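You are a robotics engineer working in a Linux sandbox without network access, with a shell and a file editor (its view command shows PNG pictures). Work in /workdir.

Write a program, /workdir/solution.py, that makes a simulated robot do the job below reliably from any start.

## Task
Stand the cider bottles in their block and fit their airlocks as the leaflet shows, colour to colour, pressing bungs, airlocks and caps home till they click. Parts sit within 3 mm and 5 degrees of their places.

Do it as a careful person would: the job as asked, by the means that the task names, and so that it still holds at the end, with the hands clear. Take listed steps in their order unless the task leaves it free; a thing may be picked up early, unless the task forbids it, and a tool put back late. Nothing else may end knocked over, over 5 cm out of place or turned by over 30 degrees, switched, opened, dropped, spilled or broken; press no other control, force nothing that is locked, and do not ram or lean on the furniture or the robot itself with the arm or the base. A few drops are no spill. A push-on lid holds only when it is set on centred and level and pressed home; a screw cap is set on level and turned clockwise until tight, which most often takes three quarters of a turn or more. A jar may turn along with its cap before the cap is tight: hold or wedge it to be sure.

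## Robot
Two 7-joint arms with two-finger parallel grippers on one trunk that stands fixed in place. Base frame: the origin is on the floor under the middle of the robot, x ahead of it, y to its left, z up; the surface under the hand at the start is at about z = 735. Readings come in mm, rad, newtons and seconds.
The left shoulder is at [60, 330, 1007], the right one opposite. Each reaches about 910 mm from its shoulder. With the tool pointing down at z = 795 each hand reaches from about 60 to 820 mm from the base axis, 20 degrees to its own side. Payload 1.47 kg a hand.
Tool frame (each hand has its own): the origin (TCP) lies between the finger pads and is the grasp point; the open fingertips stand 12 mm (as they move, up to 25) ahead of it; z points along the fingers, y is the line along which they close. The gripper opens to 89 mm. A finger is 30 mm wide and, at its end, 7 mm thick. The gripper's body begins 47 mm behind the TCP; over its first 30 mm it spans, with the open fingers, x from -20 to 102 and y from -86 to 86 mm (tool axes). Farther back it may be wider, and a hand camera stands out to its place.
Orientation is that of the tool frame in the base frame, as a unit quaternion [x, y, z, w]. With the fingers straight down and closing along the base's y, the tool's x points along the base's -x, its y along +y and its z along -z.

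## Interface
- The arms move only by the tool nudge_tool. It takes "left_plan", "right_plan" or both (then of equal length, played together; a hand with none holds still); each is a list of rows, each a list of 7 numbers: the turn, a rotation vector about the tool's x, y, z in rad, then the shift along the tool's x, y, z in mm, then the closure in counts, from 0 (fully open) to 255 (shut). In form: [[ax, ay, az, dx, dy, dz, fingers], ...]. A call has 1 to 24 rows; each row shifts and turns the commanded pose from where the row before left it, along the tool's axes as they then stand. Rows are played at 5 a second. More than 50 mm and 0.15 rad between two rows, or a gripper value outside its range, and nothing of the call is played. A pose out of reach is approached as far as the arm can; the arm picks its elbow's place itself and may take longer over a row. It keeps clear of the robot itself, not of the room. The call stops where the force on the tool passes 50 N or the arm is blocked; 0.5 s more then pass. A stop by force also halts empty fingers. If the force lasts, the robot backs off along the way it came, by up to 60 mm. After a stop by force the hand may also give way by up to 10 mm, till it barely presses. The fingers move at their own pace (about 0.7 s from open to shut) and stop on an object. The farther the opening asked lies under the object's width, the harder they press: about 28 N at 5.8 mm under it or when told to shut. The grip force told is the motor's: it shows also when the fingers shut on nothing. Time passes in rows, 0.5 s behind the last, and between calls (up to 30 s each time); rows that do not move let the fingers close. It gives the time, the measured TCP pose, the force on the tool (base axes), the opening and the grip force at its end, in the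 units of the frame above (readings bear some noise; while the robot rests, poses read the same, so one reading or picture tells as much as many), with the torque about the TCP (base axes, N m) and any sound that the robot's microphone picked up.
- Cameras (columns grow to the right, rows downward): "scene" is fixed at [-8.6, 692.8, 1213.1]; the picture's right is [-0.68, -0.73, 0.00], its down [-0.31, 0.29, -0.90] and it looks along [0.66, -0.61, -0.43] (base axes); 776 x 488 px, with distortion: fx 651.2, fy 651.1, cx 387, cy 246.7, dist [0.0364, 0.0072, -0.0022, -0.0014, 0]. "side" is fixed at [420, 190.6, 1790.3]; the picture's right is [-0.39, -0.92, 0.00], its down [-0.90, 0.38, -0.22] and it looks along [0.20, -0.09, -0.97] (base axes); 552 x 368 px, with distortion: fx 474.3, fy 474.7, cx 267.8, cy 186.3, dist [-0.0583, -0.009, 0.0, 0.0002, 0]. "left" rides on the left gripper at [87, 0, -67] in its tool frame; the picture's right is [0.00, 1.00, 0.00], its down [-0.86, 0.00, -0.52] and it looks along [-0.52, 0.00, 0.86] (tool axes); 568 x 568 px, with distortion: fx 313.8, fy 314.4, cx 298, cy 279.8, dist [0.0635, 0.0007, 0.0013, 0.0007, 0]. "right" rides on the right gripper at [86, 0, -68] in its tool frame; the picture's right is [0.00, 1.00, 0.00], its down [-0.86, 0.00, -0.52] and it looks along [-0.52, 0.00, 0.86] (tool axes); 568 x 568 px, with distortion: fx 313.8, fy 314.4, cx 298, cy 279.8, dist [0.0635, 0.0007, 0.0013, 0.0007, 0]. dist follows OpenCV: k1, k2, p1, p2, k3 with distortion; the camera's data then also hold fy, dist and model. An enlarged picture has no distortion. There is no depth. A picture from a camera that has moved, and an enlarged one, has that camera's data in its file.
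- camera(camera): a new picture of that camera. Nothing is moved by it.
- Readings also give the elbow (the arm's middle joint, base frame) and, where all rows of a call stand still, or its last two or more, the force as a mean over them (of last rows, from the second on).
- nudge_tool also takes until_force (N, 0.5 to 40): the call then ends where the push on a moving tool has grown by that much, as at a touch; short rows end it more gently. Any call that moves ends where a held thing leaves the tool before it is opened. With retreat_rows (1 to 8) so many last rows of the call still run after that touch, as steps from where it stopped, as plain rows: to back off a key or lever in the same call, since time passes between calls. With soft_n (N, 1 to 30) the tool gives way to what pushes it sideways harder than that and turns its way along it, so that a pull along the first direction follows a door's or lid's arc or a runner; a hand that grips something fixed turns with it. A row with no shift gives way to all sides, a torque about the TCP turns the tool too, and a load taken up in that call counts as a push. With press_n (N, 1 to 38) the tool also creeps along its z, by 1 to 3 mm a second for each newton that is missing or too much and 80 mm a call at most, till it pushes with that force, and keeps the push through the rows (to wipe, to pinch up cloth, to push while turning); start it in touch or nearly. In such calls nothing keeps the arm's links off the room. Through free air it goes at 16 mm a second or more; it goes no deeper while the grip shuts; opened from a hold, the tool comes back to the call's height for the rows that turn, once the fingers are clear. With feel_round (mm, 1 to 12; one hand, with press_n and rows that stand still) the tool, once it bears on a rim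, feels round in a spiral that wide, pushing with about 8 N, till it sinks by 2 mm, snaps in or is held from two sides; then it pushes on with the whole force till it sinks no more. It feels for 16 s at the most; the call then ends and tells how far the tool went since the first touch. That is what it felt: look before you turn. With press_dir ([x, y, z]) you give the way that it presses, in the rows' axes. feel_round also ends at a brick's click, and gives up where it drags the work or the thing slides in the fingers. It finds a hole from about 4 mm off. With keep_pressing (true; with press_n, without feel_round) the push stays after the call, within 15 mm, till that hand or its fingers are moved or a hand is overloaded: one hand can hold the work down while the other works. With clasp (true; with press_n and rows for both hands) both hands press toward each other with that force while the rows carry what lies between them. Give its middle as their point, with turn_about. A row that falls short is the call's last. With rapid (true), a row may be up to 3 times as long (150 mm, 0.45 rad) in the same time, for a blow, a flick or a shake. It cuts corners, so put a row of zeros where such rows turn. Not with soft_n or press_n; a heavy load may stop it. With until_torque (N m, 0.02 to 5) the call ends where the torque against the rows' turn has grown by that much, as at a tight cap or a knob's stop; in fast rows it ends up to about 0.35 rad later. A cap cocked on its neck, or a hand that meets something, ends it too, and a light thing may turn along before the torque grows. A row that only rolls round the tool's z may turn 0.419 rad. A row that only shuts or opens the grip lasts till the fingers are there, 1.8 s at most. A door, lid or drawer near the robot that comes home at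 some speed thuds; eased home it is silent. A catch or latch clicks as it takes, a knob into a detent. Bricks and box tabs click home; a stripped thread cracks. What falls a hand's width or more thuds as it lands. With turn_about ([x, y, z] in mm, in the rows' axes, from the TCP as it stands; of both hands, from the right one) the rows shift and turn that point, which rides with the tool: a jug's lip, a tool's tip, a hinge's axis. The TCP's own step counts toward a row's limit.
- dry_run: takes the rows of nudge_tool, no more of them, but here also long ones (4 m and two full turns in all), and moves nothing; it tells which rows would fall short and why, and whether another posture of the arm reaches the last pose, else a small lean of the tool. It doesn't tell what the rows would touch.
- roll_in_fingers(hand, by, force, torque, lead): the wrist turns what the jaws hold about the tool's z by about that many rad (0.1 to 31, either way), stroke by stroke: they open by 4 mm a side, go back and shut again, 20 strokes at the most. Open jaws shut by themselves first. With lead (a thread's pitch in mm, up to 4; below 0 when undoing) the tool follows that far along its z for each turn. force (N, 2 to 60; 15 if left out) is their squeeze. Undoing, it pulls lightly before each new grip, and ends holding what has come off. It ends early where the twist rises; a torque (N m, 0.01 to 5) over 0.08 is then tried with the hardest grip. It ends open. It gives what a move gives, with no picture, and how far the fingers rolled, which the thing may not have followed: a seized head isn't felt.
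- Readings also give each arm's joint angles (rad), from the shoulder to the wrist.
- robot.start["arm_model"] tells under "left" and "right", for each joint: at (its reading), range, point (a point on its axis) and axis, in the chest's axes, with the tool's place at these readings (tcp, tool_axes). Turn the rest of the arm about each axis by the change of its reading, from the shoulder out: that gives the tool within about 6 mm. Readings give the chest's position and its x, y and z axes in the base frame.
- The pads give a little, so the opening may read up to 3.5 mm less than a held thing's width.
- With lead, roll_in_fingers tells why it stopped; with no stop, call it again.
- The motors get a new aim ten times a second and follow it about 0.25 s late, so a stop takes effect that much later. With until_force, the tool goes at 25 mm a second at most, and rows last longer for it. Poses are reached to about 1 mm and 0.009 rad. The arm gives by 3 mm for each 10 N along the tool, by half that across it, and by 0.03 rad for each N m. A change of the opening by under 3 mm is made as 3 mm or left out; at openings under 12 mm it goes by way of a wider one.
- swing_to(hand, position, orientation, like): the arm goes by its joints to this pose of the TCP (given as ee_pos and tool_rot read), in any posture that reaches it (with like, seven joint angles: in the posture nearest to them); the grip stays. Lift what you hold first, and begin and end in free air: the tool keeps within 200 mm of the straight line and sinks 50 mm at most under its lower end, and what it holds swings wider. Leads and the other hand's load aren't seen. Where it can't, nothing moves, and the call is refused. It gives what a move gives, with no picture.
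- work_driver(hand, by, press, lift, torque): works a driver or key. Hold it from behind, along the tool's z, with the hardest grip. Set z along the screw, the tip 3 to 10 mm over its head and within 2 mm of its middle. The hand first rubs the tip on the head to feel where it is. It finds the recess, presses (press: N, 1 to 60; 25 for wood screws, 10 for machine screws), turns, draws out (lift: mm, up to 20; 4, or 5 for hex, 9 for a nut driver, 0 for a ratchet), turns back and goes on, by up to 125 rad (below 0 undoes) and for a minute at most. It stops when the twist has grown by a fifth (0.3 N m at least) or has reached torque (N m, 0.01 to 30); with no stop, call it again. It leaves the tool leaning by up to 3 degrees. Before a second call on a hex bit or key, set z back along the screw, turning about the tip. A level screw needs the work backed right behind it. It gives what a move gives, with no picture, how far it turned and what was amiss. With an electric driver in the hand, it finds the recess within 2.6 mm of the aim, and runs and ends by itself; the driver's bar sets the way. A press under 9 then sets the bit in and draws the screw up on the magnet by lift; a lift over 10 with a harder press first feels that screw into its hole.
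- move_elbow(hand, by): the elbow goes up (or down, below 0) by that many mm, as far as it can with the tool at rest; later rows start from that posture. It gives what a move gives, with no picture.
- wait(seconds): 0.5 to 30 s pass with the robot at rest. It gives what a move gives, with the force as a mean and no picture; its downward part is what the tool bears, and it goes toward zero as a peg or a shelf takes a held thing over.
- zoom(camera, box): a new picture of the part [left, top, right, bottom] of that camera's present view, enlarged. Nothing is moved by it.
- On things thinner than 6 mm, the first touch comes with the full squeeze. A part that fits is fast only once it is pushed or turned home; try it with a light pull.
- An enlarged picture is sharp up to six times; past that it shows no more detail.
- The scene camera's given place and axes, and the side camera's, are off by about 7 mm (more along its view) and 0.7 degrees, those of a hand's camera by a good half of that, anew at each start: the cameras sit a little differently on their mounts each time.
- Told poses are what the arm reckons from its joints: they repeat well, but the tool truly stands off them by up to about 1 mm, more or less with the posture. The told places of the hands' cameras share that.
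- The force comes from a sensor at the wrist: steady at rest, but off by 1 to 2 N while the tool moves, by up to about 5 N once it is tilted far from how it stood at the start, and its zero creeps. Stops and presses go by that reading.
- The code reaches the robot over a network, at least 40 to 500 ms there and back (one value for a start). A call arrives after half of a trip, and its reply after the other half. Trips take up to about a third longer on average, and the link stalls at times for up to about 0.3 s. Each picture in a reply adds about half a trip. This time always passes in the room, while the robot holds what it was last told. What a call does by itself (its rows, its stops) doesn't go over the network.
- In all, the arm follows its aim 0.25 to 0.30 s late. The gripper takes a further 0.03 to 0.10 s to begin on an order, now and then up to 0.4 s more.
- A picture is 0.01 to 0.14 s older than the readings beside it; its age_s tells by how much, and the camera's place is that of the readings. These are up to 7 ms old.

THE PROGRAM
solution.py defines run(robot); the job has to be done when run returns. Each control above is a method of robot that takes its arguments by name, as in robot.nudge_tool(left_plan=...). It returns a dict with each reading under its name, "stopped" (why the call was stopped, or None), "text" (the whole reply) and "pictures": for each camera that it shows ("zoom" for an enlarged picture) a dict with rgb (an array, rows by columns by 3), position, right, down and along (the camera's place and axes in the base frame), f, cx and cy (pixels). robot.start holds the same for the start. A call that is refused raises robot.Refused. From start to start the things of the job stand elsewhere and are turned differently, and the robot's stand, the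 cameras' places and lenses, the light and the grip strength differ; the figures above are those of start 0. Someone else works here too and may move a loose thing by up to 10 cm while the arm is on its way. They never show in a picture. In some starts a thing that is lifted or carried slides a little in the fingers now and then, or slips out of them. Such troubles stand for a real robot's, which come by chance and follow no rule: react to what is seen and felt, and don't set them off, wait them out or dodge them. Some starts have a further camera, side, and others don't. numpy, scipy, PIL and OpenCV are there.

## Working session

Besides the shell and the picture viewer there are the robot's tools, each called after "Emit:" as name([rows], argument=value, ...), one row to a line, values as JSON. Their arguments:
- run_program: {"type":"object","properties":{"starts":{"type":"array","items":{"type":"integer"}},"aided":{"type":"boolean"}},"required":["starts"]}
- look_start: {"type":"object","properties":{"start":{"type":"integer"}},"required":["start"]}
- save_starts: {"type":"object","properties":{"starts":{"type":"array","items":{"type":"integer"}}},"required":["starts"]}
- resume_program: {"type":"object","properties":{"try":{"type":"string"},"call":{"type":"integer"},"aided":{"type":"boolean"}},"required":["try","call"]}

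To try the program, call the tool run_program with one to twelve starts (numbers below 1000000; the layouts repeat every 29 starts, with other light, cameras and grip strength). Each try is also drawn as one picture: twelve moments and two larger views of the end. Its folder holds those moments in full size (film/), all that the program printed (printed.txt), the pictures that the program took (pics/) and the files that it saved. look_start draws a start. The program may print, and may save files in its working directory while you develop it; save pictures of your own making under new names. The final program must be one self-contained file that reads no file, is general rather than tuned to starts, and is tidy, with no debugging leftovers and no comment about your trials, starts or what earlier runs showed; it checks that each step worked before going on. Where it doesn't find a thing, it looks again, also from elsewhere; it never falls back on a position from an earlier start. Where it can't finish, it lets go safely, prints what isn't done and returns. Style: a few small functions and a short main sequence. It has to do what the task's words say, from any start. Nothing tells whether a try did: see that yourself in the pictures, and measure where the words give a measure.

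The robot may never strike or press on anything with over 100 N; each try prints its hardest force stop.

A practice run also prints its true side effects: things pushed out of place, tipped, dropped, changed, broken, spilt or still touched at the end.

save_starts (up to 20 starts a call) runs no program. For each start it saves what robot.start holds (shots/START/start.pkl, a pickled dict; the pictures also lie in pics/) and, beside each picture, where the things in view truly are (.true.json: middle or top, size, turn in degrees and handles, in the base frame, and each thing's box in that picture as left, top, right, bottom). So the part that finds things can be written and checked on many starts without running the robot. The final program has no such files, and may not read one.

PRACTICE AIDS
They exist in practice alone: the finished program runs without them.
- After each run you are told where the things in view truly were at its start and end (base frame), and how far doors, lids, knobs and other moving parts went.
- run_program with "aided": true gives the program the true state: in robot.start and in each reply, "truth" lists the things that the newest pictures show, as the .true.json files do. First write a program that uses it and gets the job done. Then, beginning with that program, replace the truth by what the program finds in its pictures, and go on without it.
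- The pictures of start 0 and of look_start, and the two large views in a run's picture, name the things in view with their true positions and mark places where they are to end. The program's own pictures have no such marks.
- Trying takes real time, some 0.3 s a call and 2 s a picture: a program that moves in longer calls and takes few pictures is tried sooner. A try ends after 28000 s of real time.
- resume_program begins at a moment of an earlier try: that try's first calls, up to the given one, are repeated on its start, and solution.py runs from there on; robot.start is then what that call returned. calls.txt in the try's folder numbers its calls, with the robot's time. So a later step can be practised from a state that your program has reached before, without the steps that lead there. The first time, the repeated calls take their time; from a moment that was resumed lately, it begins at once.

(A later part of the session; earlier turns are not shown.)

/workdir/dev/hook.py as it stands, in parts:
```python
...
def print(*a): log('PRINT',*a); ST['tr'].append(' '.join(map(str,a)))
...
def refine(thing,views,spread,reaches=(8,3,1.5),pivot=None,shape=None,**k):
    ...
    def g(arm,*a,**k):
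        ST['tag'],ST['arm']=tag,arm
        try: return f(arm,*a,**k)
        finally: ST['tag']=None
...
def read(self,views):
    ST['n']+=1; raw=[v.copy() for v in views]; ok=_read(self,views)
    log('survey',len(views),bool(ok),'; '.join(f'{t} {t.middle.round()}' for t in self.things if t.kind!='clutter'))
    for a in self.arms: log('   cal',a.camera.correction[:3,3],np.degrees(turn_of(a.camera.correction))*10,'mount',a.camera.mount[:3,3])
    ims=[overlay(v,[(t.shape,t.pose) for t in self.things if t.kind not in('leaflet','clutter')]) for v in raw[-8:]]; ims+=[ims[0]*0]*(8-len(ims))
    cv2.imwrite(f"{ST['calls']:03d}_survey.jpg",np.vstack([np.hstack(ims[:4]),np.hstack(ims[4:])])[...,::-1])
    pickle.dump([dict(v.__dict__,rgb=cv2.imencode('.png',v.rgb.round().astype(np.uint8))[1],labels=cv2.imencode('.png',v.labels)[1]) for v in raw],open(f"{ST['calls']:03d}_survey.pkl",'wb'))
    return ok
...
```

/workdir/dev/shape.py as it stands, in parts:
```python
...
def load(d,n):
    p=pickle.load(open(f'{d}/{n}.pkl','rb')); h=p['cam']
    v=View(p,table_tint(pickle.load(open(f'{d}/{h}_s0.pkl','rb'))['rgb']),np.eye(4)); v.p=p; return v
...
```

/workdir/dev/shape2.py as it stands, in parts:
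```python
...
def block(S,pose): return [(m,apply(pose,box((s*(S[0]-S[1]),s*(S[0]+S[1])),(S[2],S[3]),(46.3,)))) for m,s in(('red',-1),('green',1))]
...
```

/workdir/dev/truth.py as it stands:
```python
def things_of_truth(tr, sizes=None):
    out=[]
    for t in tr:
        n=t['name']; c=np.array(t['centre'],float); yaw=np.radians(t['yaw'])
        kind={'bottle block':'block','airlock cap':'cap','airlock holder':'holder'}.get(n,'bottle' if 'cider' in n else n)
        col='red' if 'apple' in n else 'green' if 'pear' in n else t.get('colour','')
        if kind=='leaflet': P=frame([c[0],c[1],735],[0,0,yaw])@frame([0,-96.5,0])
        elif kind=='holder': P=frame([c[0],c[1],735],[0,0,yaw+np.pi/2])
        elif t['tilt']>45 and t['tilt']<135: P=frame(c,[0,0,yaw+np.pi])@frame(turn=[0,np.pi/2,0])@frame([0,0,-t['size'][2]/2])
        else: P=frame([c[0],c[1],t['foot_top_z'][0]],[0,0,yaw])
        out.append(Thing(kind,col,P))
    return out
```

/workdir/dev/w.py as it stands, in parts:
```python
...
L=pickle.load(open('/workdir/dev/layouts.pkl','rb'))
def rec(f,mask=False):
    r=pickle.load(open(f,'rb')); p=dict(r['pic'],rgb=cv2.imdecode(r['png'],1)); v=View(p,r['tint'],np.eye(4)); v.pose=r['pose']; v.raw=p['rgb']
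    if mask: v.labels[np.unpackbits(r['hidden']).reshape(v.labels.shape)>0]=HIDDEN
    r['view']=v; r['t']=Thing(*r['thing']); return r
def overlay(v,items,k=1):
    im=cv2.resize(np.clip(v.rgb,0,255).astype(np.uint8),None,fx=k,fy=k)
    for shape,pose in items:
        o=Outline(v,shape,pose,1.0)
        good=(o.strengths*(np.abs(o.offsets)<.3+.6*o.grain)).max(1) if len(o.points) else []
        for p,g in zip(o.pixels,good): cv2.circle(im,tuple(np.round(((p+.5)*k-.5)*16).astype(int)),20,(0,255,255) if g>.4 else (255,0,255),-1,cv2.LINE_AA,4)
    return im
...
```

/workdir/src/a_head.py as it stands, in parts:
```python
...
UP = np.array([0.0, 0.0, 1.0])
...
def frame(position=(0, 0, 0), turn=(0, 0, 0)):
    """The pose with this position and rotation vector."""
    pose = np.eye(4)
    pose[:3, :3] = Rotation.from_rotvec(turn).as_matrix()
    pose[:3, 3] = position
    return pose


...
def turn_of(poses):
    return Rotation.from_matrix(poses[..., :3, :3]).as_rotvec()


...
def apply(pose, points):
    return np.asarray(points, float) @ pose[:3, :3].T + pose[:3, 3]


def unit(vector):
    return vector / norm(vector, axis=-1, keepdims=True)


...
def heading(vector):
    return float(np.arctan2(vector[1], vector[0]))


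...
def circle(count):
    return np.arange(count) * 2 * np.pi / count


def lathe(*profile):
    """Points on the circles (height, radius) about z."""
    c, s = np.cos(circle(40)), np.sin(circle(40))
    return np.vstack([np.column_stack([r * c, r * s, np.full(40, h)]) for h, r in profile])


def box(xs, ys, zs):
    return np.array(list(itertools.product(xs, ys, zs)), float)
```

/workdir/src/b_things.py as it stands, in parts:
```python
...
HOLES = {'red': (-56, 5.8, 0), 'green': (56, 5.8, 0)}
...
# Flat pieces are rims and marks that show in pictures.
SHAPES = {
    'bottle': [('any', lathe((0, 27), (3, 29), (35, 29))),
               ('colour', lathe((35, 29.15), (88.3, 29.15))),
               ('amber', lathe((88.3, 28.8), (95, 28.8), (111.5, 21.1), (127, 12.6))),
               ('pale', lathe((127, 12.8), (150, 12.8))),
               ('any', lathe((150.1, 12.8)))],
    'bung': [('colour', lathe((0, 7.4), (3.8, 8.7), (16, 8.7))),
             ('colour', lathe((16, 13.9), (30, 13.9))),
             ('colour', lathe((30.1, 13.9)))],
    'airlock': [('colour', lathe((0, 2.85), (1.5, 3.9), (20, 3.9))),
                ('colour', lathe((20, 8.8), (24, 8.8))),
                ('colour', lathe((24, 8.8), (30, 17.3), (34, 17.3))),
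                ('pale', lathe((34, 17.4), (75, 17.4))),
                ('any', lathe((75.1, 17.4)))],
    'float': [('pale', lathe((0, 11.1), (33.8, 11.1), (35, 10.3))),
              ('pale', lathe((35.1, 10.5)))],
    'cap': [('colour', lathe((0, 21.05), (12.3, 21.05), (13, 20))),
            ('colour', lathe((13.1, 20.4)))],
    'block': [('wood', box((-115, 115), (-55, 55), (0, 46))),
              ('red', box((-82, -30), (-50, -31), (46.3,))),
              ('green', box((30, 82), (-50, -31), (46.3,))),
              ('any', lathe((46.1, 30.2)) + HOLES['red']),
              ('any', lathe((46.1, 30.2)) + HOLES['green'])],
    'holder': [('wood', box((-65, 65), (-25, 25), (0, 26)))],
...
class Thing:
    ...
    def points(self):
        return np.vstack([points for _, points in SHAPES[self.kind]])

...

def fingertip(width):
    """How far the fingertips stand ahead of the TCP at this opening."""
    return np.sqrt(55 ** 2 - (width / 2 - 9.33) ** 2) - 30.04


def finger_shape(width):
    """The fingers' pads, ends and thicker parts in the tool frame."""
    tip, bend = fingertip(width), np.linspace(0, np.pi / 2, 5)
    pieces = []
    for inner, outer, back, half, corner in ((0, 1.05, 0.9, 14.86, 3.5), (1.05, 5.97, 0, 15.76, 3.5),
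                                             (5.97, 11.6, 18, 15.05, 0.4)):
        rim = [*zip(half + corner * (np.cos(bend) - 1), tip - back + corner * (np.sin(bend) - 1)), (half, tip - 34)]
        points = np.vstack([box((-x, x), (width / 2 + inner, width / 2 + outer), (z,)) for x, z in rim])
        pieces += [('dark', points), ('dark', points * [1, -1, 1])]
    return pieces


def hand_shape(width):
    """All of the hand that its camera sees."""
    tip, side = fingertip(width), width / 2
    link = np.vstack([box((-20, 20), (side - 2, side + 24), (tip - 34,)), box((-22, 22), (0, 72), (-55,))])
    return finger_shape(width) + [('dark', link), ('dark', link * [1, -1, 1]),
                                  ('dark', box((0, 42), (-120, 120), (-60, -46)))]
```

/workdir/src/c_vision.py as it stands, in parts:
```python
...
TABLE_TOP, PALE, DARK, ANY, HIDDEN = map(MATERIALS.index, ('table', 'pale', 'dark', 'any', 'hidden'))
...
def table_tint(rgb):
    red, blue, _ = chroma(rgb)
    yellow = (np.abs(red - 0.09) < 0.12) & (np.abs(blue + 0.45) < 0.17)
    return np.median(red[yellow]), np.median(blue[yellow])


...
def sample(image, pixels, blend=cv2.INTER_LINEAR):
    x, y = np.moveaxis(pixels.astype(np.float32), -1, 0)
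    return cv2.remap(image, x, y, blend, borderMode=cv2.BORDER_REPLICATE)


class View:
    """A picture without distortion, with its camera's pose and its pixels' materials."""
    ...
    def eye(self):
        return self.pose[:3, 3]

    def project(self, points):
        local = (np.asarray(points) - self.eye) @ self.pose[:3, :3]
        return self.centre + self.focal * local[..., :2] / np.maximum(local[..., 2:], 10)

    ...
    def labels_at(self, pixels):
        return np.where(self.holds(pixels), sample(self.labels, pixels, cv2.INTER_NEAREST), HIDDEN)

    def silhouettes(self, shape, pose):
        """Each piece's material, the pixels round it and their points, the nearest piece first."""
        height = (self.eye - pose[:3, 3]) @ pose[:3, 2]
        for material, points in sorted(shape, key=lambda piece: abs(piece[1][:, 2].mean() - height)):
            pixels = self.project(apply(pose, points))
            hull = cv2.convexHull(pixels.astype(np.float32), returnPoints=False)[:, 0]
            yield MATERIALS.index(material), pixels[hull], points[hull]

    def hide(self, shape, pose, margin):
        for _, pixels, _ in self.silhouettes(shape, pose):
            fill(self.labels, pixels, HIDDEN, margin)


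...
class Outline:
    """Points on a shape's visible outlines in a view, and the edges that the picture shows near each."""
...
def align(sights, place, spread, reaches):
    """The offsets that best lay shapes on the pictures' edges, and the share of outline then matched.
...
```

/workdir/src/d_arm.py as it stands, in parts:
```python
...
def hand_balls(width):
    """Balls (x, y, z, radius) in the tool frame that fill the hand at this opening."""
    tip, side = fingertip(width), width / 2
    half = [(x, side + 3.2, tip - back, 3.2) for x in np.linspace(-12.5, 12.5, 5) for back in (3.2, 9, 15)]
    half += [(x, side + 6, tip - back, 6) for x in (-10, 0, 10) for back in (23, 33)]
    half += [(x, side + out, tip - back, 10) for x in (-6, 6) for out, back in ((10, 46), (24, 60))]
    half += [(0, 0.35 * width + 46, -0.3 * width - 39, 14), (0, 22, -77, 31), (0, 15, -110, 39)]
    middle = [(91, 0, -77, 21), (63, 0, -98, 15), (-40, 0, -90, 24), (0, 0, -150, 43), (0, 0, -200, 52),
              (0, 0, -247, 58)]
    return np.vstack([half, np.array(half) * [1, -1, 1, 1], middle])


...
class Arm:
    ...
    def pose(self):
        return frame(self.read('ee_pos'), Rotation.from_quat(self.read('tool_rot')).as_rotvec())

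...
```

View /workdir/m.png

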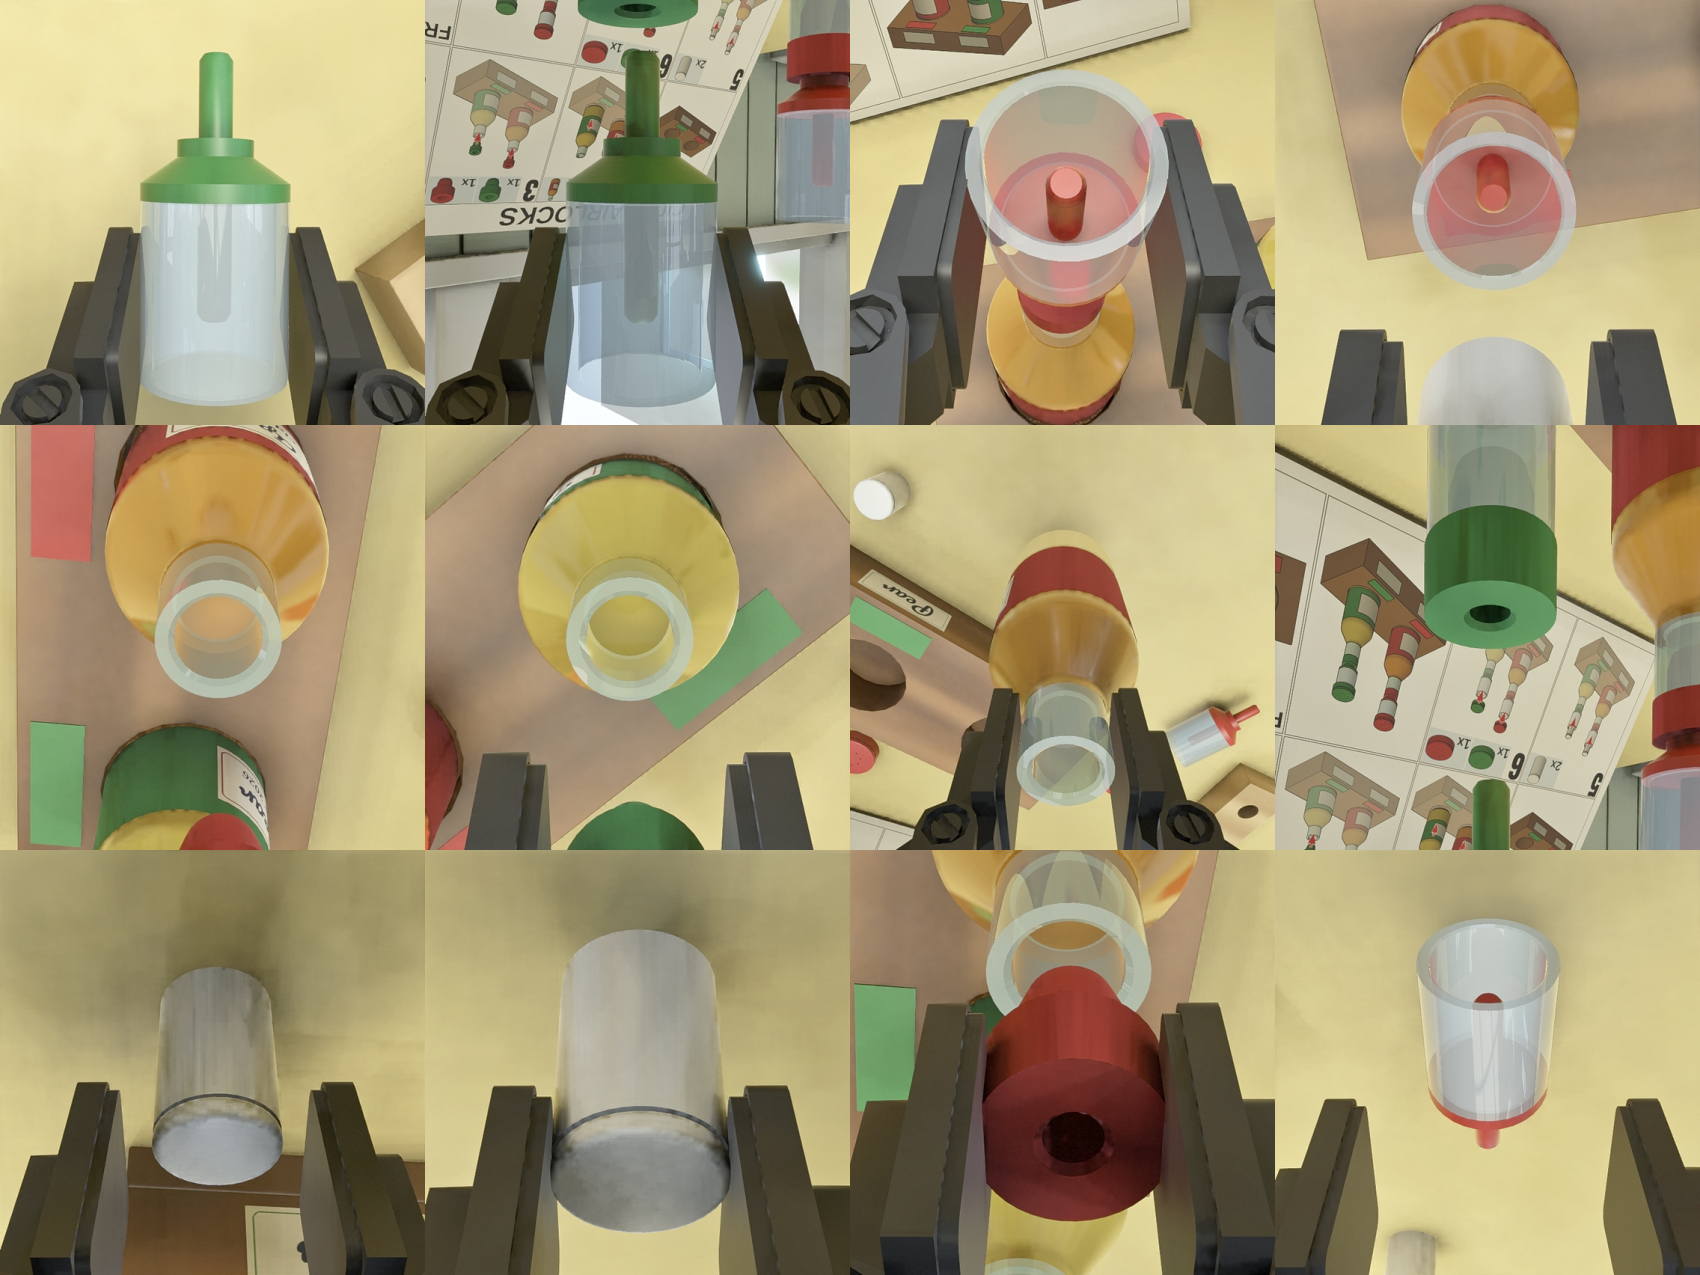

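```bash
cd /workdir; export OMP_NUM_THREADS=1; cat > dev/w2.py <<'E'
exec(open('/workdir/dev/w.py').read())
from scipy.signal import find_peaks
def profile(v,P,h,rmax,arc=None):
    a=circle(180); r=np.arange(1,rmax,.05)
    pts=np.dstack([np.outer(np.cos(a),r),np.outer(np.sin(a),r),np.full((180,len(r)),h)])
    im=sample(v.rgb,v.project(apply(P,pts))); g=norm(np.diff(im,axis=1),axis=2)/(im[:,1:].max(2)+50)
    toward=np.cos(a-heading((v.eye-P[:3,3])@P[:3,:3]))
    out=[]
    for sel in (toward>.6,np.abs(toward)<.4,toward<-.6):
        m=np.median(g[sel],0); pk,_=find_peaks(m,height=m.max()*.15,distance=8); out.append(r[pk].round(2).tolist())
    return out
for kind,names,h,z0,r0 in (('bottle','092 116 055 037 061',150,None,12.8),('airlock','389 456 559 349',75,891,17.4),('bung','082 108 102 126 277 339 367',30,None,13.9),('float','379 445 494 549 382 448',35,735,10.5)):
    for n in names.split():
        r=rec(glob.glob(f'runs/013_start0/{n}_*.pkl')[0]); v=r['view']; P=frame(r['result'][:3,3]); P[2,3]=min((735,747,881,891),key=lambda z:abs(z-P[2,3])-(1 if z==z0 else 0))
        t=Thing(kind,r['t'].colour,P); P,sh=refine(t,[v],(1.5,1.5,0,0,0,0),(3,1.5,1),None,[('any',lathe((h,r0)))])
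        print(kind,n,P[2,3],f'range {norm(v.eye-apply(P,(0,0,h))):.0f} elev {np.degrees(np.arcsin(unit(v.eye-apply(P,(0,0,h)))[2])):.0f} sh {sh:.2f}',*profile(v,P,h,r0+2))
for n in('047','069'):
    r=rec(glob.glob(f'runs/013_start0/{n}_*.pkl')[0]); v=r['view']
    for c in HOLES: print('hole',profile(v,r['result']@frame(HOLES[c]),46,35))
E
python3 dev/w2.py
```

```text
bottle 092 747.0 range 213 elev 67 sh 0.45 [10.45, 11.25, 14.0] [7.8, 8.35, 8.8, 9.2, 9.7, 10.15, 10.7, 13.1, 13.55] [2.25, 8.05, 12.7]
bottle 116 747.0 range 226 elev 76 sh 0.44 [10.2, 11.2, 14.05] [6.25, 6.7, 7.1, 7.5, 7.95, 8.7, 9.1, 9.55, 10.0, 10.4, 10.9, 13.0, 13.75] [2.9, 3.55, 8.35, 9.95, 12.75]
bottle 055 747.0 range 163 elev 59 sh 0.47 [1.8, 3.35, 3.75, 8.65, 9.25, 10.05, 12.8] [6.85, 7.45, 7.85, 8.3, 9.0, 9.8, 10.25, 12.6, 13.6] [8.85, 10.85, 13.65]
bottle 037 735.0 range 163 elev 59 sh 0.48 [3.55, 4.25, 9.2, 9.7, 12.45, 13.15, 13.85] [6.65, 7.55, 8.0, 8.7, 9.1, 9.75, 11.0, 12.75, 13.25, 13.85] [7.9, 8.5, 8.95, 10.4, 10.85, 12.9, 13.3, 13.7, 14.35]
bottle 061 735.0 range 158 elev 89 sh 0.64 [6.05, 6.6, 7.2, 9.25, 10.1, 11.25, 12.7, 14.2] [4.3, 4.7, 5.2, 5.6, 6.0, 6.7, 7.3, 8.2, 8.8, 9.25, 10.0, 10.4, 10.95, 11.5, 12.05, 13.1, 13.55] [3.95, 4.4, 4.9, 5.35, 7.25, 8.25, 9.7, 10.65, 12.6]
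airlock 389 891.0 range 166 elev 52 sh 0.61 [14.65, 17.35] [12.6, 13.3, 13.7, 14.15, 14.75, 17.15] [3.4, 4.35, 4.75, 5.2, 7.45, 7.9, 13.35, 14.5, 16.8]
airlock 456 891.0 range 224 elev 75 sh 0.79 [5.9, 14.35, 14.85, 17.25] [14.15, 14.85, 17.2] [2.7, 3.15, 14.0, 14.8, 17.2]
airlock 559 891.0 range 225 elev 74 sh 0.78 [6.05, 14.3, 14.8, 17.25] [14.15, 14.8, 17.25] [2.5, 2.9, 14.0, 14.8, 17.2]
airlock 349 891.0 range 144 elev 42 sh 0.83 [14.75, 17.2] [3.95, 12.95, 13.55, 14.0, 14.7, 17.2] [2.2, 13.25, 14.65, 17.15]
bung 082 735.0 range 168 elev 60 sh 0.80 [4.75, 5.35, 13.65] [2.0, 4.25, 5.4, 13.65] [3.55, 5.45, 13.65]
bung 108 735.0 range 172 elev 74 sh 0.82 [4.45, 5.45, 13.75] [1.45, 2.75, 3.45, 4.15, 5.45, 13.85] [3.95, 5.55, 13.8]
bung 102 881.0 range 150 elev 55 sh 0.69 [4.8, 5.3, 13.6] [4.15, 5.5, 13.7] [3.45, 5.5, 13.8]
bung 126 881.0 range 145 elev 71 sh 0.84 [4.5, 5.4, 13.7] [1.3, 4.15, 5.45, 13.75] [3.85, 13.8]
bung 277 881.0 range 346 elev 61 sh 0.93 [4.6, 13.9] [4.15, 5.45, 13.85] [3.6, 5.5, 13.85]
bung 339 881.0 range 343 elev 55 sh 0.79 [4.85] [4.0, 4.45, 5.45, 13.85] [3.5, 5.55, 13.9]
bung 367 881.0 range 138 elev 27 sh 0.90 [5.2, 13.75] [2.6, 3.0, 3.5, 5.4, 13.75, 14.9] [1.8, 5.3, 13.05, 13.55]
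float 379 735.0 range 167 elev 48 sh 0.64 [9.6, 10.0, 10.75, 11.25, 11.65, 12.2] [10.75] [10.45]
float 445 735.0 range 175 elev 73 sh 0.54 [10.4, 11.3, 11.75] [10.9] [10.4]
float 494 735.0 range 175 elev 74 sh 0.61 [10.05, 10.45, 11.25, 11.7] [10.25, 10.7, 11.2] [10.4]
float 549 735.0 range 175 elev 73 sh 0.52 [10.25, 10.65, 11.7, 12.1] [10.65, 11.05] [10.45]
float 382 735.0 range 118 elev 34 sh 0.73 [6.5, 7.9, 9.1, 9.8, 10.25, 10.85, 11.3, 11.75, 12.2] [10.55] [10.4]
float 448 735.0 range 127 elev 59 sh 0.67 [9.45, 10.35, 11.1, 12.1] [10.05, 10.45, 10.85] [3.15, 7.35, 9.85, 10.4]
hole [[1.05, 1.45, 1.85, 30.35], [1.65, 2.1, 2.5, 21.55, 28.8, 29.2, 29.9], [10.05, 10.7, 11.15, 11.6, 12.0, 12.55, 13.25, 13.7, 14.1]]
hole [[30.4], [29.05, 29.9, 30.3], [1.6, 2.05, 2.5, 3.25, 3.8, 4.3, 4.8, 5.35, 5.75, 6.35, 6.75, 7.3, 7.7, 8.35, 8.75, 9.45, 9.85, 10.3, 11.1, 11.8, 12.55, 13.1, 13.9, 14.35, 14.8, 15.3, 16.2, 16.65, 17.35, 17.8, 18.5, 18.95, 19.7, 20.25, 20.9, 21.35, 21.75, 22.35, 23.05, 23.45, 23.9, 24.6, 25.2, 26.05, 26.55, 26.95, 27.35, 27.75, 28.25, 28.85, 29.45, 30.15, 30.65, 31.15, 31.85, 32.4, 32.8, 33.3, 33.7, 34.1, 34.85]]
hole [[13.5, 13.95, 27.8, 28.2, 28.6, 29.15, 30.05], [22.9, 26.65, 27.15, 27.75, 28.2, 28.6, 29.05, 29.65, 30.05, 30.55, 30.95, 31.6, 32.15, 32.6, 33.1, 33.5, 34.25, 34.8], [1.6, 2.05, 2.85, 3.3, 3.7, 4.6, 5.05, 5.8, 6.2, 6.8, 7.3, 8.05, 8.65, 9.05, 9.45, 10.0, 10.4, 10.9, 11.4, 12.15, 12.6, 13.2, 13.7, 14.3, 14.75, 15.25, 15.8, 16.25, 16.65, 17.05, 17.55, 18.05, 18.8, 19.55, 20.1, 20.5, 21.35, 22.05, 22.45, 23.2, 23.65, 24.15, 24.6, 25.4, 26.1, 26.5, 27.15, 27.55, 28.35, 29.2, 29.75, 30.3, 31.1, 31.6, 32.0, 32.4, 32.9, 33.65, 34.15, 34.7]]
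hole [[28.25, 28.7, 30.0], [27.2, 27.7, 28.1, 29.9], [25.8, 26.65, 29.6, 30.0]]
```

```bash
cd /workdir; export OMP_NUM_THREADS=1; cat > dev/w3.py <<'E'
exec(open('/workdir/dev/w.py').read())
MOUNT=np.eye(4); MOUNT[:3,3]=[86.45,0,-67.6]; a=np.arcsin(0.5175); MOUNT[:3,:3]=np.array([[0,1,0],[-np.cos(a),0,-np.sin(a)],[-np.sin(a),0,np.cos(a)]]).T
def ld(d,n): return pickle.load(open(f'{d}/{n}.pkl','rb'))
def six(C): return np.r_[C[:3,3],np.degrees(turn_of(C))]
def calibrate(fingers, views=(), block=None, zs=.7, reaches=(6,3,1.5,1)):
    sights=[(v,shape) for v,shape,_ in fingers]+[(v,block.shape) for v in views]
    def place(o):
        back=inv(frame(o[:3],o[3:6]))
        poses=[p for _,_,p in fingers]+([block.pose@frame(o[6:9],(0,0,o[9]))]*len(views) if views else [])
        return [v.pose@back@inv(v.pose)@p for (v,_),p in zip(sights,poses)]
    o,share=align(sights,place,[4,4,4,.007,.007,.007]+([3,3,zs,.02] if views else []),reaches)
    return frame(o[:3],o[3:6]),share,o
if __name__=='__main__':
  cal=pickle.load(open('dev/cal2.pkl','rb')); ims=[]
  for s in (0,3,13,28):
    d=f'runs/006_start{s}'; T=things_of_truth(L[s]); blk=[t for t in T if t.kind=='block'][0]
    for h in('left','right'):
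        tint=table_tint(ld(d,h+'_s0')['rgb']); C=cal[s,h,'s']
        def fing(C): return [(v:=View(ld(d,f'{h}_{n}'),tint,C),finger_shape(w),v.told@inv(MOUNT)) for n,w in(('openz',88.8),('shutz',0))]
        def vs(C,pat):
            out=[View(pickle.load(open(f,'rb')),tint,C) for f in sorted(glob.glob(f'{d}/{h}_{pat}.pkl'))]
            for v in out: v.hide(hand_shape(0),v.told@inv(MOUNT),2)
            return out
        C2,sh,o=calibrate(fing(C),vs(C,'[sb]?'),blk,5); print(s,h,six(C@C2),round(sh,2),'block',o[6:9])
        C3,sh,o=calibrate([],vs(C,'[sb]?'),blk,.01); print('    no fingers',six(C@C3),round(sh,2),o[6:9])
        v,shp,p=fing(C@C2)[0]; im=overlay(v,[(shp,p)]); ims.append(im[200:])
  Image.fromarray(np.vstack([np.hstack(ims[i:i+3]) for i in(0,3)])).save('m.png')
E
python3 dev/w3.py
```

```text
0 left [-1.17  5.69 -4.65 -0.13 -0.05  0.16] 0.56 block [-0.72 -0.65 -1.33]
    no fingers [ 0.79  5.97 -6.55 -0.11 -0.37  0.1 ] 0.61 [-0.88 -0.77 -0.  ]
0 right [ 1.03  0.27 -0.5  -0.29 -0.35  0.16] 0.54 block [ 1.05  1.67 -0.93]
    no fingers [ 0.86 -0.65 -2.18 -0.37 -0.3   0.11] 0.61 [0.92 2.02 0.  ]
3 left [ 1.22 -1.65  4.13 -0.24  0.42 -0.16] 0.51 block [-1.48 -1.26 -2.11]
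    no fingers [ 0.98  4.44  2.32  0.32 -0.01 -0.43] 0.61 [-2.55  2.84 -0.  ]
3 right [-0.4   5.1  -1.25 -0.05  0.33  0.67] 0.6 block [-0.63  1.39 -1.05]
    no fingers [ 0.25  4.93 -2.26 -0.08  0.22  0.7 ] 0.62 [-0.6   1.38 -0.  ]
13 left [-1.42  0.14  0.96  0.28  0.21 -0.5 ] 0.52 block [-0.72  1.23 -1.17]
    no fingers [-1.72 -0.24 -0.58  0.22  0.26 -0.45] 0.54 [-0.76  1.24  0.  ]
13 right [-1.67 -3.91  0.36 -0.16  0.13  0.42] 0.61 block [-0.41  0.7  -1.37]
    no fingers [-1.15 -3.94 -1.07 -0.16  0.05  0.35] 0.65 [-0.43  0.7   0.  ]
28 left [ 5.75 -1.1   5.33  0.36  0.18 -0.11] 0.6 block [ 1.11 -0.2  -1.09]
    no fingers [ 6.53 -1.13  4.11  0.36  0.04 -0.04] 0.62 [ 1.05 -0.23 -0.  ]
28 right [ 3.22  0.6  -6.32  0.25  0.57 -0.07] 0.54 block [-0.94 -0.38  0.55]
    no fingers [ 3.09  0.45 -6.3   0.21  0.59 -0.07] 0.55 [-0.99 -0.42  0.  ]
```

View /workdir/m.png

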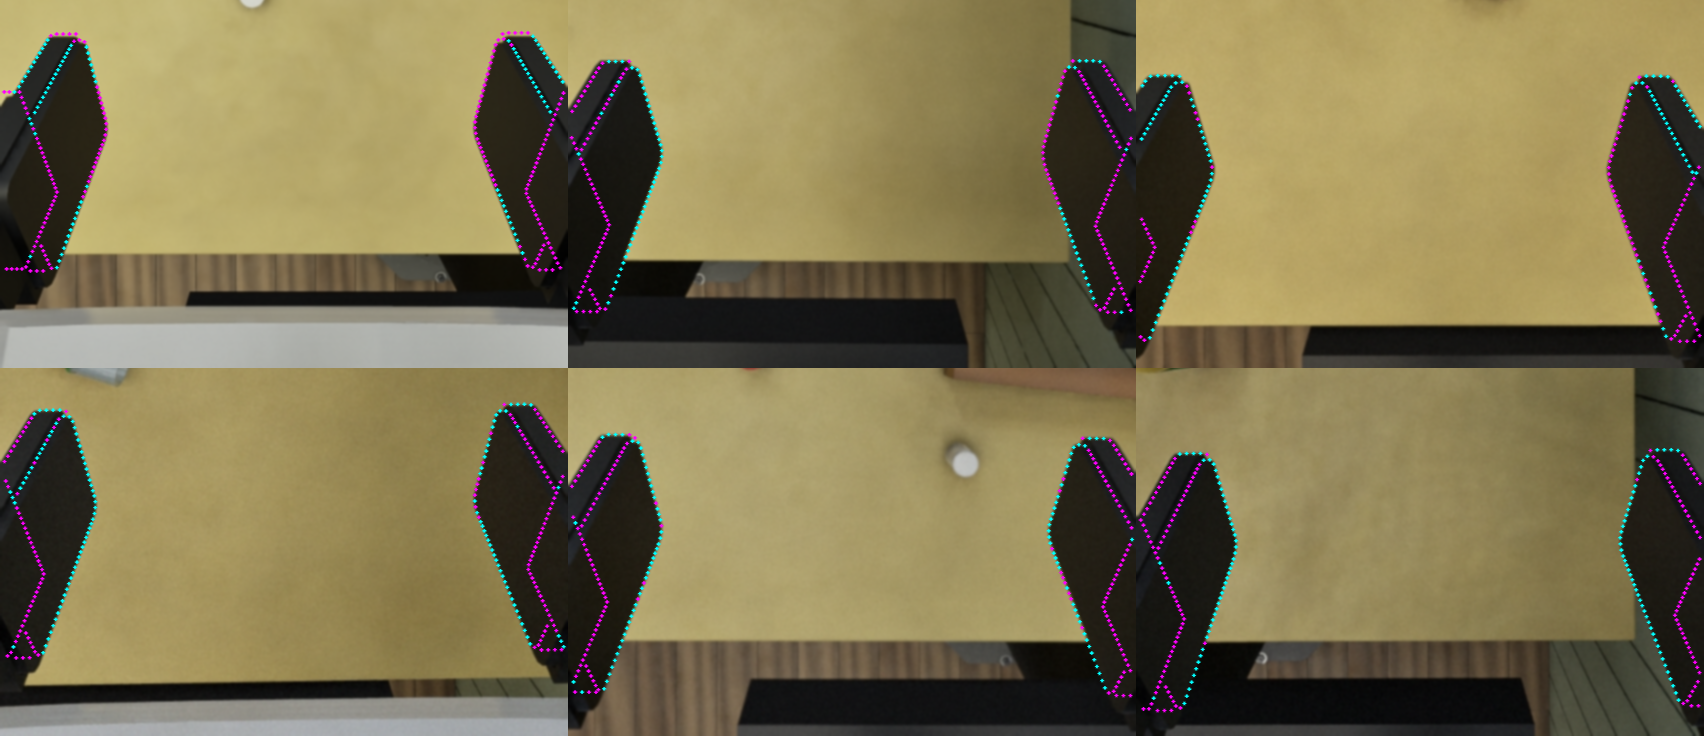

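```bash
cd /workdir; export OMP_NUM_THREADS=1; cat > dev/w4.py <<'E'
exec(open('/workdir/dev/w3.py').read().split("if __name__")[0])
from scipy.optimize import least_squares
names='tipO tipS dwO dwS pad plate thick padback thickback hpad hplate hthick cpad cplate cthick'.split()
P0=np.array([fingertip(88.8),fingertip(0),0,0,1.05,5.97,11.6,.9,18,14.86,15.76,15.05,3.5,3.5,.4]); PS=np.array([1,.3,.7,.2,.3,.5,.5,.3,1,.5,.5,1,1,1,.3])
def fshape(w,P):
    tip=P[0] if w else P[1]; w=w+(P[2] if w else P[3]); bend=np.linspace(0,np.pi/2,5); out=[]
    for inner,outer,back,half,corner in((0,P[4],P[7],P[9],P[12]),(P[4],P[5],0,P[10],P[13]),(P[5],P[6],P[8],P[11],P[14])):
        rim=[*zip(half+corner*(np.cos(bend)-1),tip-back+corner*(np.sin(bend)-1)),(half,tip-44)]
        pts=np.array([(sx*x,w/2+y,z) for x,z in rim for sx in(-1,1) for y in(inner,outer)]); out+=[pts,pts*[1,-1,1]]
    return out
def sdist(px,E):
    h=px[cv2.convexHull(px.astype(np.float32),returnPoints=False)[:,0]]; s=np.roll(h,-1,0)-h; ok=norm(s,axis=1)>1e-3; n=unit(s[ok][:,::-1]*[1,-1])
    return (np.einsum('ijk,jk->ij',E[:,None]-h[ok],n)).max(1)
cal=pickle.load(open('dev/cal2.pkl','rb')); hands=[]
for s in (0,3,13,28):
    d=f'runs/006_start{s}'; T=things_of_truth(L[s]); blk=[t for t in T if t.kind=='block'][0]; blk.pose[2,3]=734.8
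    for h in('left','right'):
        tint=table_tint(ld(d,h+'_s0')['rgb']); C=cal[s,h,'s']
        vs=[View(pickle.load(open(f,'rb')),tint,C) for f in sorted(glob.glob(f'{d}/{h}_[sb]?.pkl'))]
        for v in vs: v.hide(hand_shape(0),v.told@inv(MOUNT),2)
        C3,sh,o=calibrate([],vs,blk,.01); Cb=C@C3; F=[]
        for n,w in(('openz',88.8),('shutz',0)):
            v=View(ld(d,f'{h}_{n}'),tint,C); o=Outline(v,finger_shape(w),v.told@inv(MOUNT),2.0)
            E=o.pixels+o.normals*o.offsets[:,:1]/o.grain
            ok=(o.strengths[:,0]>.8)&(v.labels_at((E+6*o.normals)[None])[0]==TABLE_TOP)&(o.points[:,2]>fingertip(w)-30)
            F.append((v,w,E[ok],o.grain,v.told@inv(MOUNT)))
        hands.append((s,h,six(C),six(Cb),F))
def res(x,show=False):
    P=P0+x[:15]*PS; R=[x[:15]]
    for i,(s,h,c0,cb,F) in enumerate(hands):
        c=c0+x[15+6*i:21+6*i]; C=frame(c[:3],np.radians(c[3:]))
        R.append((c-cb)/np.array([1.5,1.5,.9,.15,.15,.15])*(0.1 if (s,h)==(3,'left') else 1))
        for v,w,E,g,T in F:
            v.pose=v.told@C; e=np.min([sdist(v.project(apply(T,p)),E) for p in fshape(w,P)],0)*g; R.append(e/.25)
            if show: print(s,h,w,len(e),f'rms {np.std(e):.3f} mean {e.mean():.3f}',c-cb if w else c)
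    return np.concatenate(R)
r=least_squares(res,np.zeros(15+6*len(hands)),loss='soft_l1',max_nfev=14,diff_step=None,x_scale=1.0,jac='2-point')
res(r.x,True); print(dict(zip(names,(P0+r.x[:15]*PS).round(2)))); print(P0)
E
time python3 dev/w4.py
```

```text
0 left 88.8 63 rms 0.048 mean 0.008 [-1.76 -1.46  0.5  -0.01  0.16 -0.06]
0 left 0 54 rms 0.062 mean 0.012 [-0.97  4.52 -5.86 -0.12 -0.22  0.05]
0 right 88.8 59 rms 0.054 mean -0.011 [ 0.07  0.56  0.86  0.    0.04 -0.13]
0 right 0 68 rms 0.036 mean 0.005 [ 0.77 -0.31 -1.14 -0.4  -0.26 -0.02]
3 left 88.8 65 rms 0.025 mean -0.005 [ 0.77 -5.51 -0.53  0.15  0.21  0.31]
3 left 0 64 rms 0.032 mean -0.006 [ 1.66 -1.11  1.95  0.45  0.21 -0.14]
3 right 88.8 104 rms 0.051 mean 0.019 [-0.61 -0.57 -0.22 -0.02  0.07 -0.05]
3 right 0 62 rms 0.064 mean -0.000 [-0.38  4.39 -2.28 -0.1   0.3   0.64]
13 left 88.8 93 rms 0.033 mean -0.035 [ 0.23 -0.12  0.6   0.06  0.    0.09]
13 left 0 68 rms 0.041 mean -0.015 [-1.48 -0.31  0.21  0.29  0.26 -0.37]
13 right 88.8 76 rms 0.231 mean 0.035 [-0.78 -0.38  0.39  0.05  0.14 -0.09]
13 right 0 65 rms 0.040 mean 0.000 [-1.94 -4.37 -0.48 -0.11  0.19  0.28]
28 left 88.8 67 rms 0.062 mean 0.005 [-0.83 -0.38  0.08  0.02  0.16 -0.11]
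28 left 0 67 rms 0.051 mean -0.002 [ 5.67 -1.57  4.39  0.37  0.21 -0.16]
28 right 88.8 110 rms 0.034 mean 0.007 [ 0.06 -0.44 -1.01  0.02  0.05  0.04]
28 right 0 64 rms 0.040 mean -0.001 [ 3.12  0.01 -7.17  0.23  0.64 -0.03]
{'tipO': np.float64(11.87), 'tipS': np.float64(24.04), 'dwO': np.float64(0.86), 'dwS': np.float64(-0.38), 'pad': np.float64(1.39), 'plate': np.float64(6.15), 'thick': np.float64(13.14), 'padback': np.float64(0.33), 'thickback': np.float64(11.03), 'hpad': np.float64(14.73), 'hplate': np.float64(16.68), 'hthick': np.float64(8.36), 'cpad': np.float64(3.07), 'cplate': np.float64(4.0), 'cthick': np.float64(0.41)}
[12.33 24.16  0.    0.    1.05  5.97 11.6   0.9  18.   14.86 15.76 15.05  3.5   3.5   0.4 ]
real	0m14.539s
user	0m13.313s
sys	0m1.184s
```

```bash
cd /workdir; export OMP_NUM_THREADS=1; sed -i 's/PS=np.array(\[1,.3,.7,.2,.3,.5,.5,.3,1,.5,.5,1,1,1,.3\])/PS=np.array([1,.3,.7,.2,.3,.5,.5,.3,1,.1,.1,.01,.01,.01,.01])/' dev/w4.py; python3 dev/w4.py | cut -c1-600
```

```text
0 left 88.8 63 rms 0.050 mean 0.023 [-1.58 -1.91  0.61 -0.05  0.07 -0.05]
0 left 0 54 rms 0.196 mean -0.043 [-0.79  4.07 -5.75 -0.16 -0.3   0.05]
0 right 88.8 59 rms 0.045 mean -0.009 [-0.12  0.27  0.85  0.02  0.13 -0.14]
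0 right 0 68 rms 0.044 mean 0.004 [ 0.58 -0.6  -1.15 -0.38 -0.17 -0.03]
3 left 88.8 65 rms 0.046 mean -0.009 [ 0.27 -5.48 -0.71  0.35  0.45  0.29]
3 left 0 64 rms 0.078 mean 0.000 [ 1.16 -1.08  1.77  0.65  0.45 -0.16]
3 right 88.8 104 rms 0.057 mean 0.036 [-0.55 -1.17 -0.07 -0.13  0.04 -0.05]
3 right 0 62 rms 0.185 mean -0.075 [-0.32  3.79 -2.14 -0.21  0.27  0.65]
13 left 88.8 93 rms 0.035 mean -0.039 [ 0.48 -0.4   0.61  0.09 -0.1   0.1 ]
13 left 0 68 rms 0.067 mean -0.013 [-1.23 -0.58  0.22  0.32  0.15 -0.35]
13 right 88.8 76 rms 0.225 mean 0.019 [-0.47 -0.37  0.28  0.21  0.02 -0.03]
13 right 0 65 rms 0.138 mean 0.039 [-1.63 -4.36 -0.59  0.04  0.07  0.34]
28 left 88.8 67 rms 0.103 mean -0.004 [-2.35 -0.58 -0.25  0.07  0.89 -0.21]
28 left 0 67 rms 0.210 mean 0.009 [ 4.15 -1.77  4.05  0.42  0.94 -0.26]
28 right 88.8 110 rms 0.203 mean -0.001 [-0.54 -0.93 -0.95 -0.04  0.3  -0.02]
28 right 0 64 rms 0.119 mean -0.000 [ 2.52 -0.48 -7.11  0.17  0.89 -0.09]
{'tipO': np.float64(11.86), 'tipS': np.float64(24.02), 'dwO': np.float64(1.23), 'dwS': np.float64(-0.11), 'pad': np.float64(1.21), 'plate': np.float64(6.03), 'thick': np.float64(11.95), 'padback': np.float64(-0.25), 'thickback': np.float64(17.44), 'hpad': np.float64(14.89), 'hplate': np.float64(16.86), 'hthick': np.float64(15.05), 'cpad': np.float64(3.5), 'cplate': np.float64(3.5), 'cthick': np.float64(0.4)}
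[12.33 24.16  0.    0.    1.05  5.97 11.6   0.9  18.   14.86 15.76 15.05  3.5   3.5   0.4 ]
```

```bash
cd /workdir; export OMP_NUM_THREADS=1; python3 - <<'E'
p='src/b_things.py'; s=open(p).read()
a=s.index("def fingertip("); b=s.index("def hand_shape(")
s=s[:a]+'''def fingertip(width):
    """How far the fingertips stand ahead of the TCP at this opening."""
    return np.sqrt(55 ** 2 - (width / 2 - 9) ** 2) - 30.22


def finger_shape(width):
    """The fingers' pads, plates and links in the tool frame."""
    tip, side, bend = fingertip(width), 0.507 * width - 0.19, np.linspace(0, np.pi / 2, 5)
    pieces = []
    for inner, outer, back, half, corner in ((0, 1.4, 0.33, 14.73, 3.1), (1.4, 6.15, 0, 16.68, 4),
                                             (6.15, 13.14, 11, 8.36, 0.4)):
        rim = [*zip(half + corner * (np.cos(bend) - 1), tip - back + corner * (np.sin(bend) - 1)), (half, tip - 38)]
        points = np.vstack([box((-x, x), (side + inner, side + outer), (z,)) for x, z in rim])
        pieces += [('dark', points), ('dark', points * [1, -1, 1])]
    return pieces


'''+s[b:]
s=s.replace("link = np.vstack([box((-20, 20), (side - 2, side + 24), (tip - 34,)), box((-22, 22), (0, 72), (-55,))])","link = np.vstack([box((-14, 14), (side, side + 22), (tip - 32,)), box((-20, 20), (0, 66), (-55,))])")
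a=s.index("SHAPES = {"); b=s.index("    'block':")
s=s[:a]+'''SHAPES = {
    'bottle': [('any', lathe((0, 27), (3, 29), (35, 29))),
               ('colour', lathe((35, 29.3), (88.3, 29.3))),
               ('amber', lathe((88.3, 29), (95, 29), (111.5, 21.3), (127, 12.8))),
               ('pale', lathe((127, 13), (150, 13))),
               ('any', lathe((150.1, 13))),
               ('any', lathe((150.2, 10.4)))],
    'bung': [('colour', lathe((0, 7.5), (3.8, 8.8), (16, 8.8))),
             ('colour', lathe((16, 14), (30, 14))),
             ('colour', lathe((30.1, 14))),
             ('any', lathe((30.2, 5.5)))],
    'airlock': [('colour', lathe((0, 2.9), (1.5, 4), (20, 4))),
                ('colour', lathe((20, 9), (24, 9))),
                ('colour', lathe((24, 9), (30, 17.5), (34, 17.5))),
                ('glass', lathe((34, 17.5), (75, 17.5))),
                ('rim', lathe((75.1, 17.5))),
                ('rim', lathe((75.2, 15))),
                ('rim', lathe((34.1, 4), (60, 4)))],
    'float': [('pale', lathe((0, 11.1), (33.8, 11.1), (35, 10.4))),
              ('pale', lathe((35.1, 10.6)))],
    'cap': [('colour', lathe((0, 21.2), (12.3, 21.2), (13, 20.2))),
            ('colour', lathe((13.1, 20.5)))],
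'''+s[b:]
s=s.replace("lathe((46.1, 30.2))","lathe((46.1, 30.4))")
open(p,'w').write(s)
p='src/d_arm.py'; s=open(p).read()
s=s.replace("""for x in np.linspace(-12.5, 12.5, 5) for back in (3.2, 9, 15)]
    half += [(x, side + 6, tip - back, 6) for x in (-10, 0, 10) for back in (23, 33)]""","""for x in np.linspace(-13, 13, 5) for back in (3.2, 12, 22, 32)]
    half += [(x, side + 7.5, tip - back, 6) for x in (-3, 3) for back in (16, 26)]""")
open(p,'w').write(s)
E
cat > dev/w5.py <<'E'
exec(open('/workdir/dev/w.py').read())
from scipy.signal import find_peaks
# side profile of the airlock held side-on
for n in ('361','358'):
    r=rec(glob.glob(f'runs/013_start0/{n}_*.pkl')[0]); v=r['view']; P=r['result']
    e=(v.eye-P[:3,3])@P[:3,:3]; s=unit(np.cross(e,UP)); print(e)
    z=np.arange(-3,80,.1); 
    for off in (0,):
        im=sample(v.rgb,v.project(apply(P,(z[:,None]*UP+off*s)[None])))[0]; g=norm(np.diff(im,axis=0),axis=1); print(z[find_peaks(g,height=.5,distance=8)[0]])
    for h in (10,22,32,45,55,70):
        y=np.arange(-20,20,.05); im=sample(v.rgb,v.project(apply(P,(y[:,None]*s+h*UP)[None])))[0]; g=norm(np.diff(im,axis=0),axis=1); print(h,y[find_peaks(g,height=.3,distance=16)[0]])
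E
sed -i "s/MATERIALS.index(material), pixels\[hull\]/MATERIALS.index(material), pixels[hull]/" src/c_vision.py; python3 dev/w5.py
```

```text
[-120.01  -28.61   29.04]
[-2.9 -0.8  0.5  1.6  2.5  5.3  6.5  7.7  9.3 10.8 12.1 15.5 16.5 17.5 19.2 20.8 21.6 22.6 23.6 26.2 30.1 31.1 33.6 34.8 62.7 69.7]
10 [-3.95 -3.15 -2.15 -0.5   0.75  1.75  2.65  3.9   7.2 ]
22 [-18.1   -9.05  -7.5   -6.7   -5.5   -3.2   -2.05  -0.95   0.1    1.45   2.25   3.1    3.95   4.85   6.     7.55   8.85]
32 [-17.55 -16.65 -15.75 -14.7  -12.95 -11.45  -7.5   -5.3   -4.    -2.45  -1.1   -0.05   0.85   1.65   3.65   4.65   5.45   6.45   9.25  11.7   12.75  16.55  17.5 ]
45 [-19.95 -18.25 -17.25 -16.45 -15.4  -14.4  -13.35 -12.3  -11.15  -9.85  -7.85  -4.15  -1.2   -0.3    0.55   1.5    3.95   8.25   9.95  10.75  12.2   13.3   14.25  15.45  16.5   17.45  18.5   19.55]
55 [-19.95 -17.45 -16.5  -15.7  -14.4  -12.9  -12.05 -11.15  -9.45  -7.95  -5.55  -4.05  -2.85  -0.25   3.85   5.85   8.2    9.55  10.95  12.2   13.4   14.3   15.75  17.3 ]
70 [-17.45 -16.6  -15.6  -14.75 -13.5  -12.7  -11.45 -10.25  -9.2   -8.3   -7.45  -6.3   -5.15  -3.2    4.55   5.8   10.9   12.35  13.3   14.25  15.6   16.4   17.4 ]
[-118.66  -28.41   28.1 ]
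[-0.3  0.9  2.4  3.3  4.3  5.4  8.3  9.3 11.  14.2 15.  15.9 16.7 17.6 18.5 19.4 21.  22.8 23.7 30.2 34.8 42.7 44.  55.4 62.1 68.2 69.1 79.6]
10 [-18.55 -14.4  -10.65  -8.2   -6.65  -5.8   -4.65  -3.8   -3.    -1.4   -0.55   0.75   1.65   3.05   3.9    7.45   9.3   11.3   16.65]
22 [-16.35 -14.5  -13.5  -12.25 -11.25 -10.25  -8.75  -7.25  -6.15  -3.9   -3.05  -1.45   0.     1.3    2.1    3.     4.     5.95   6.85   7.8    8.65   9.6   14.45  17.2   18.  ]
32 [-19.5  -18.45 -17.05 -16.15 -15.25 -13.8  -12.95 -11.2   -7.25  -5.9   -5.1   -3.65  -2.35  -1.5   -0.2    0.65   1.6    3.15   4.05   5.35   6.2    7.15   8.85   9.9   11.15  12.05  12.95  15.4   16.3   17.25  18.15]
45 [-18.1  -17.3  -16.45 -15.55 -14.4  -13.6  -12.75 -11.75 -10.85  -9.65  -8.75  -7.5   -4.85  -4.     0.45   1.4    3.95   7.85   9.95  11.1   11.9   13.15  14.15  15.55  16.4   17.3   18.5   19.35]
55 [-17.3  -16.35 -15.35 -14.35 -13.5  -12.65 -11.8  -10.95  -9.95  -7.4   -6.6   -3.9   -2.65   4.     6.1    6.9    7.95   9.25  10.25  11.15  11.95  12.8   13.6   14.45  15.6   16.45  17.4   19.15]
70 [-19.15 -18.1  -17.15 -16.35 -15.5  -14.3  -13.4  -12.6  -11.6   -9.7   -7.95  -5.8    4.5    6.75   7.95  11.4   12.95  14.4   15.75  16.6   17.5 ]
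```

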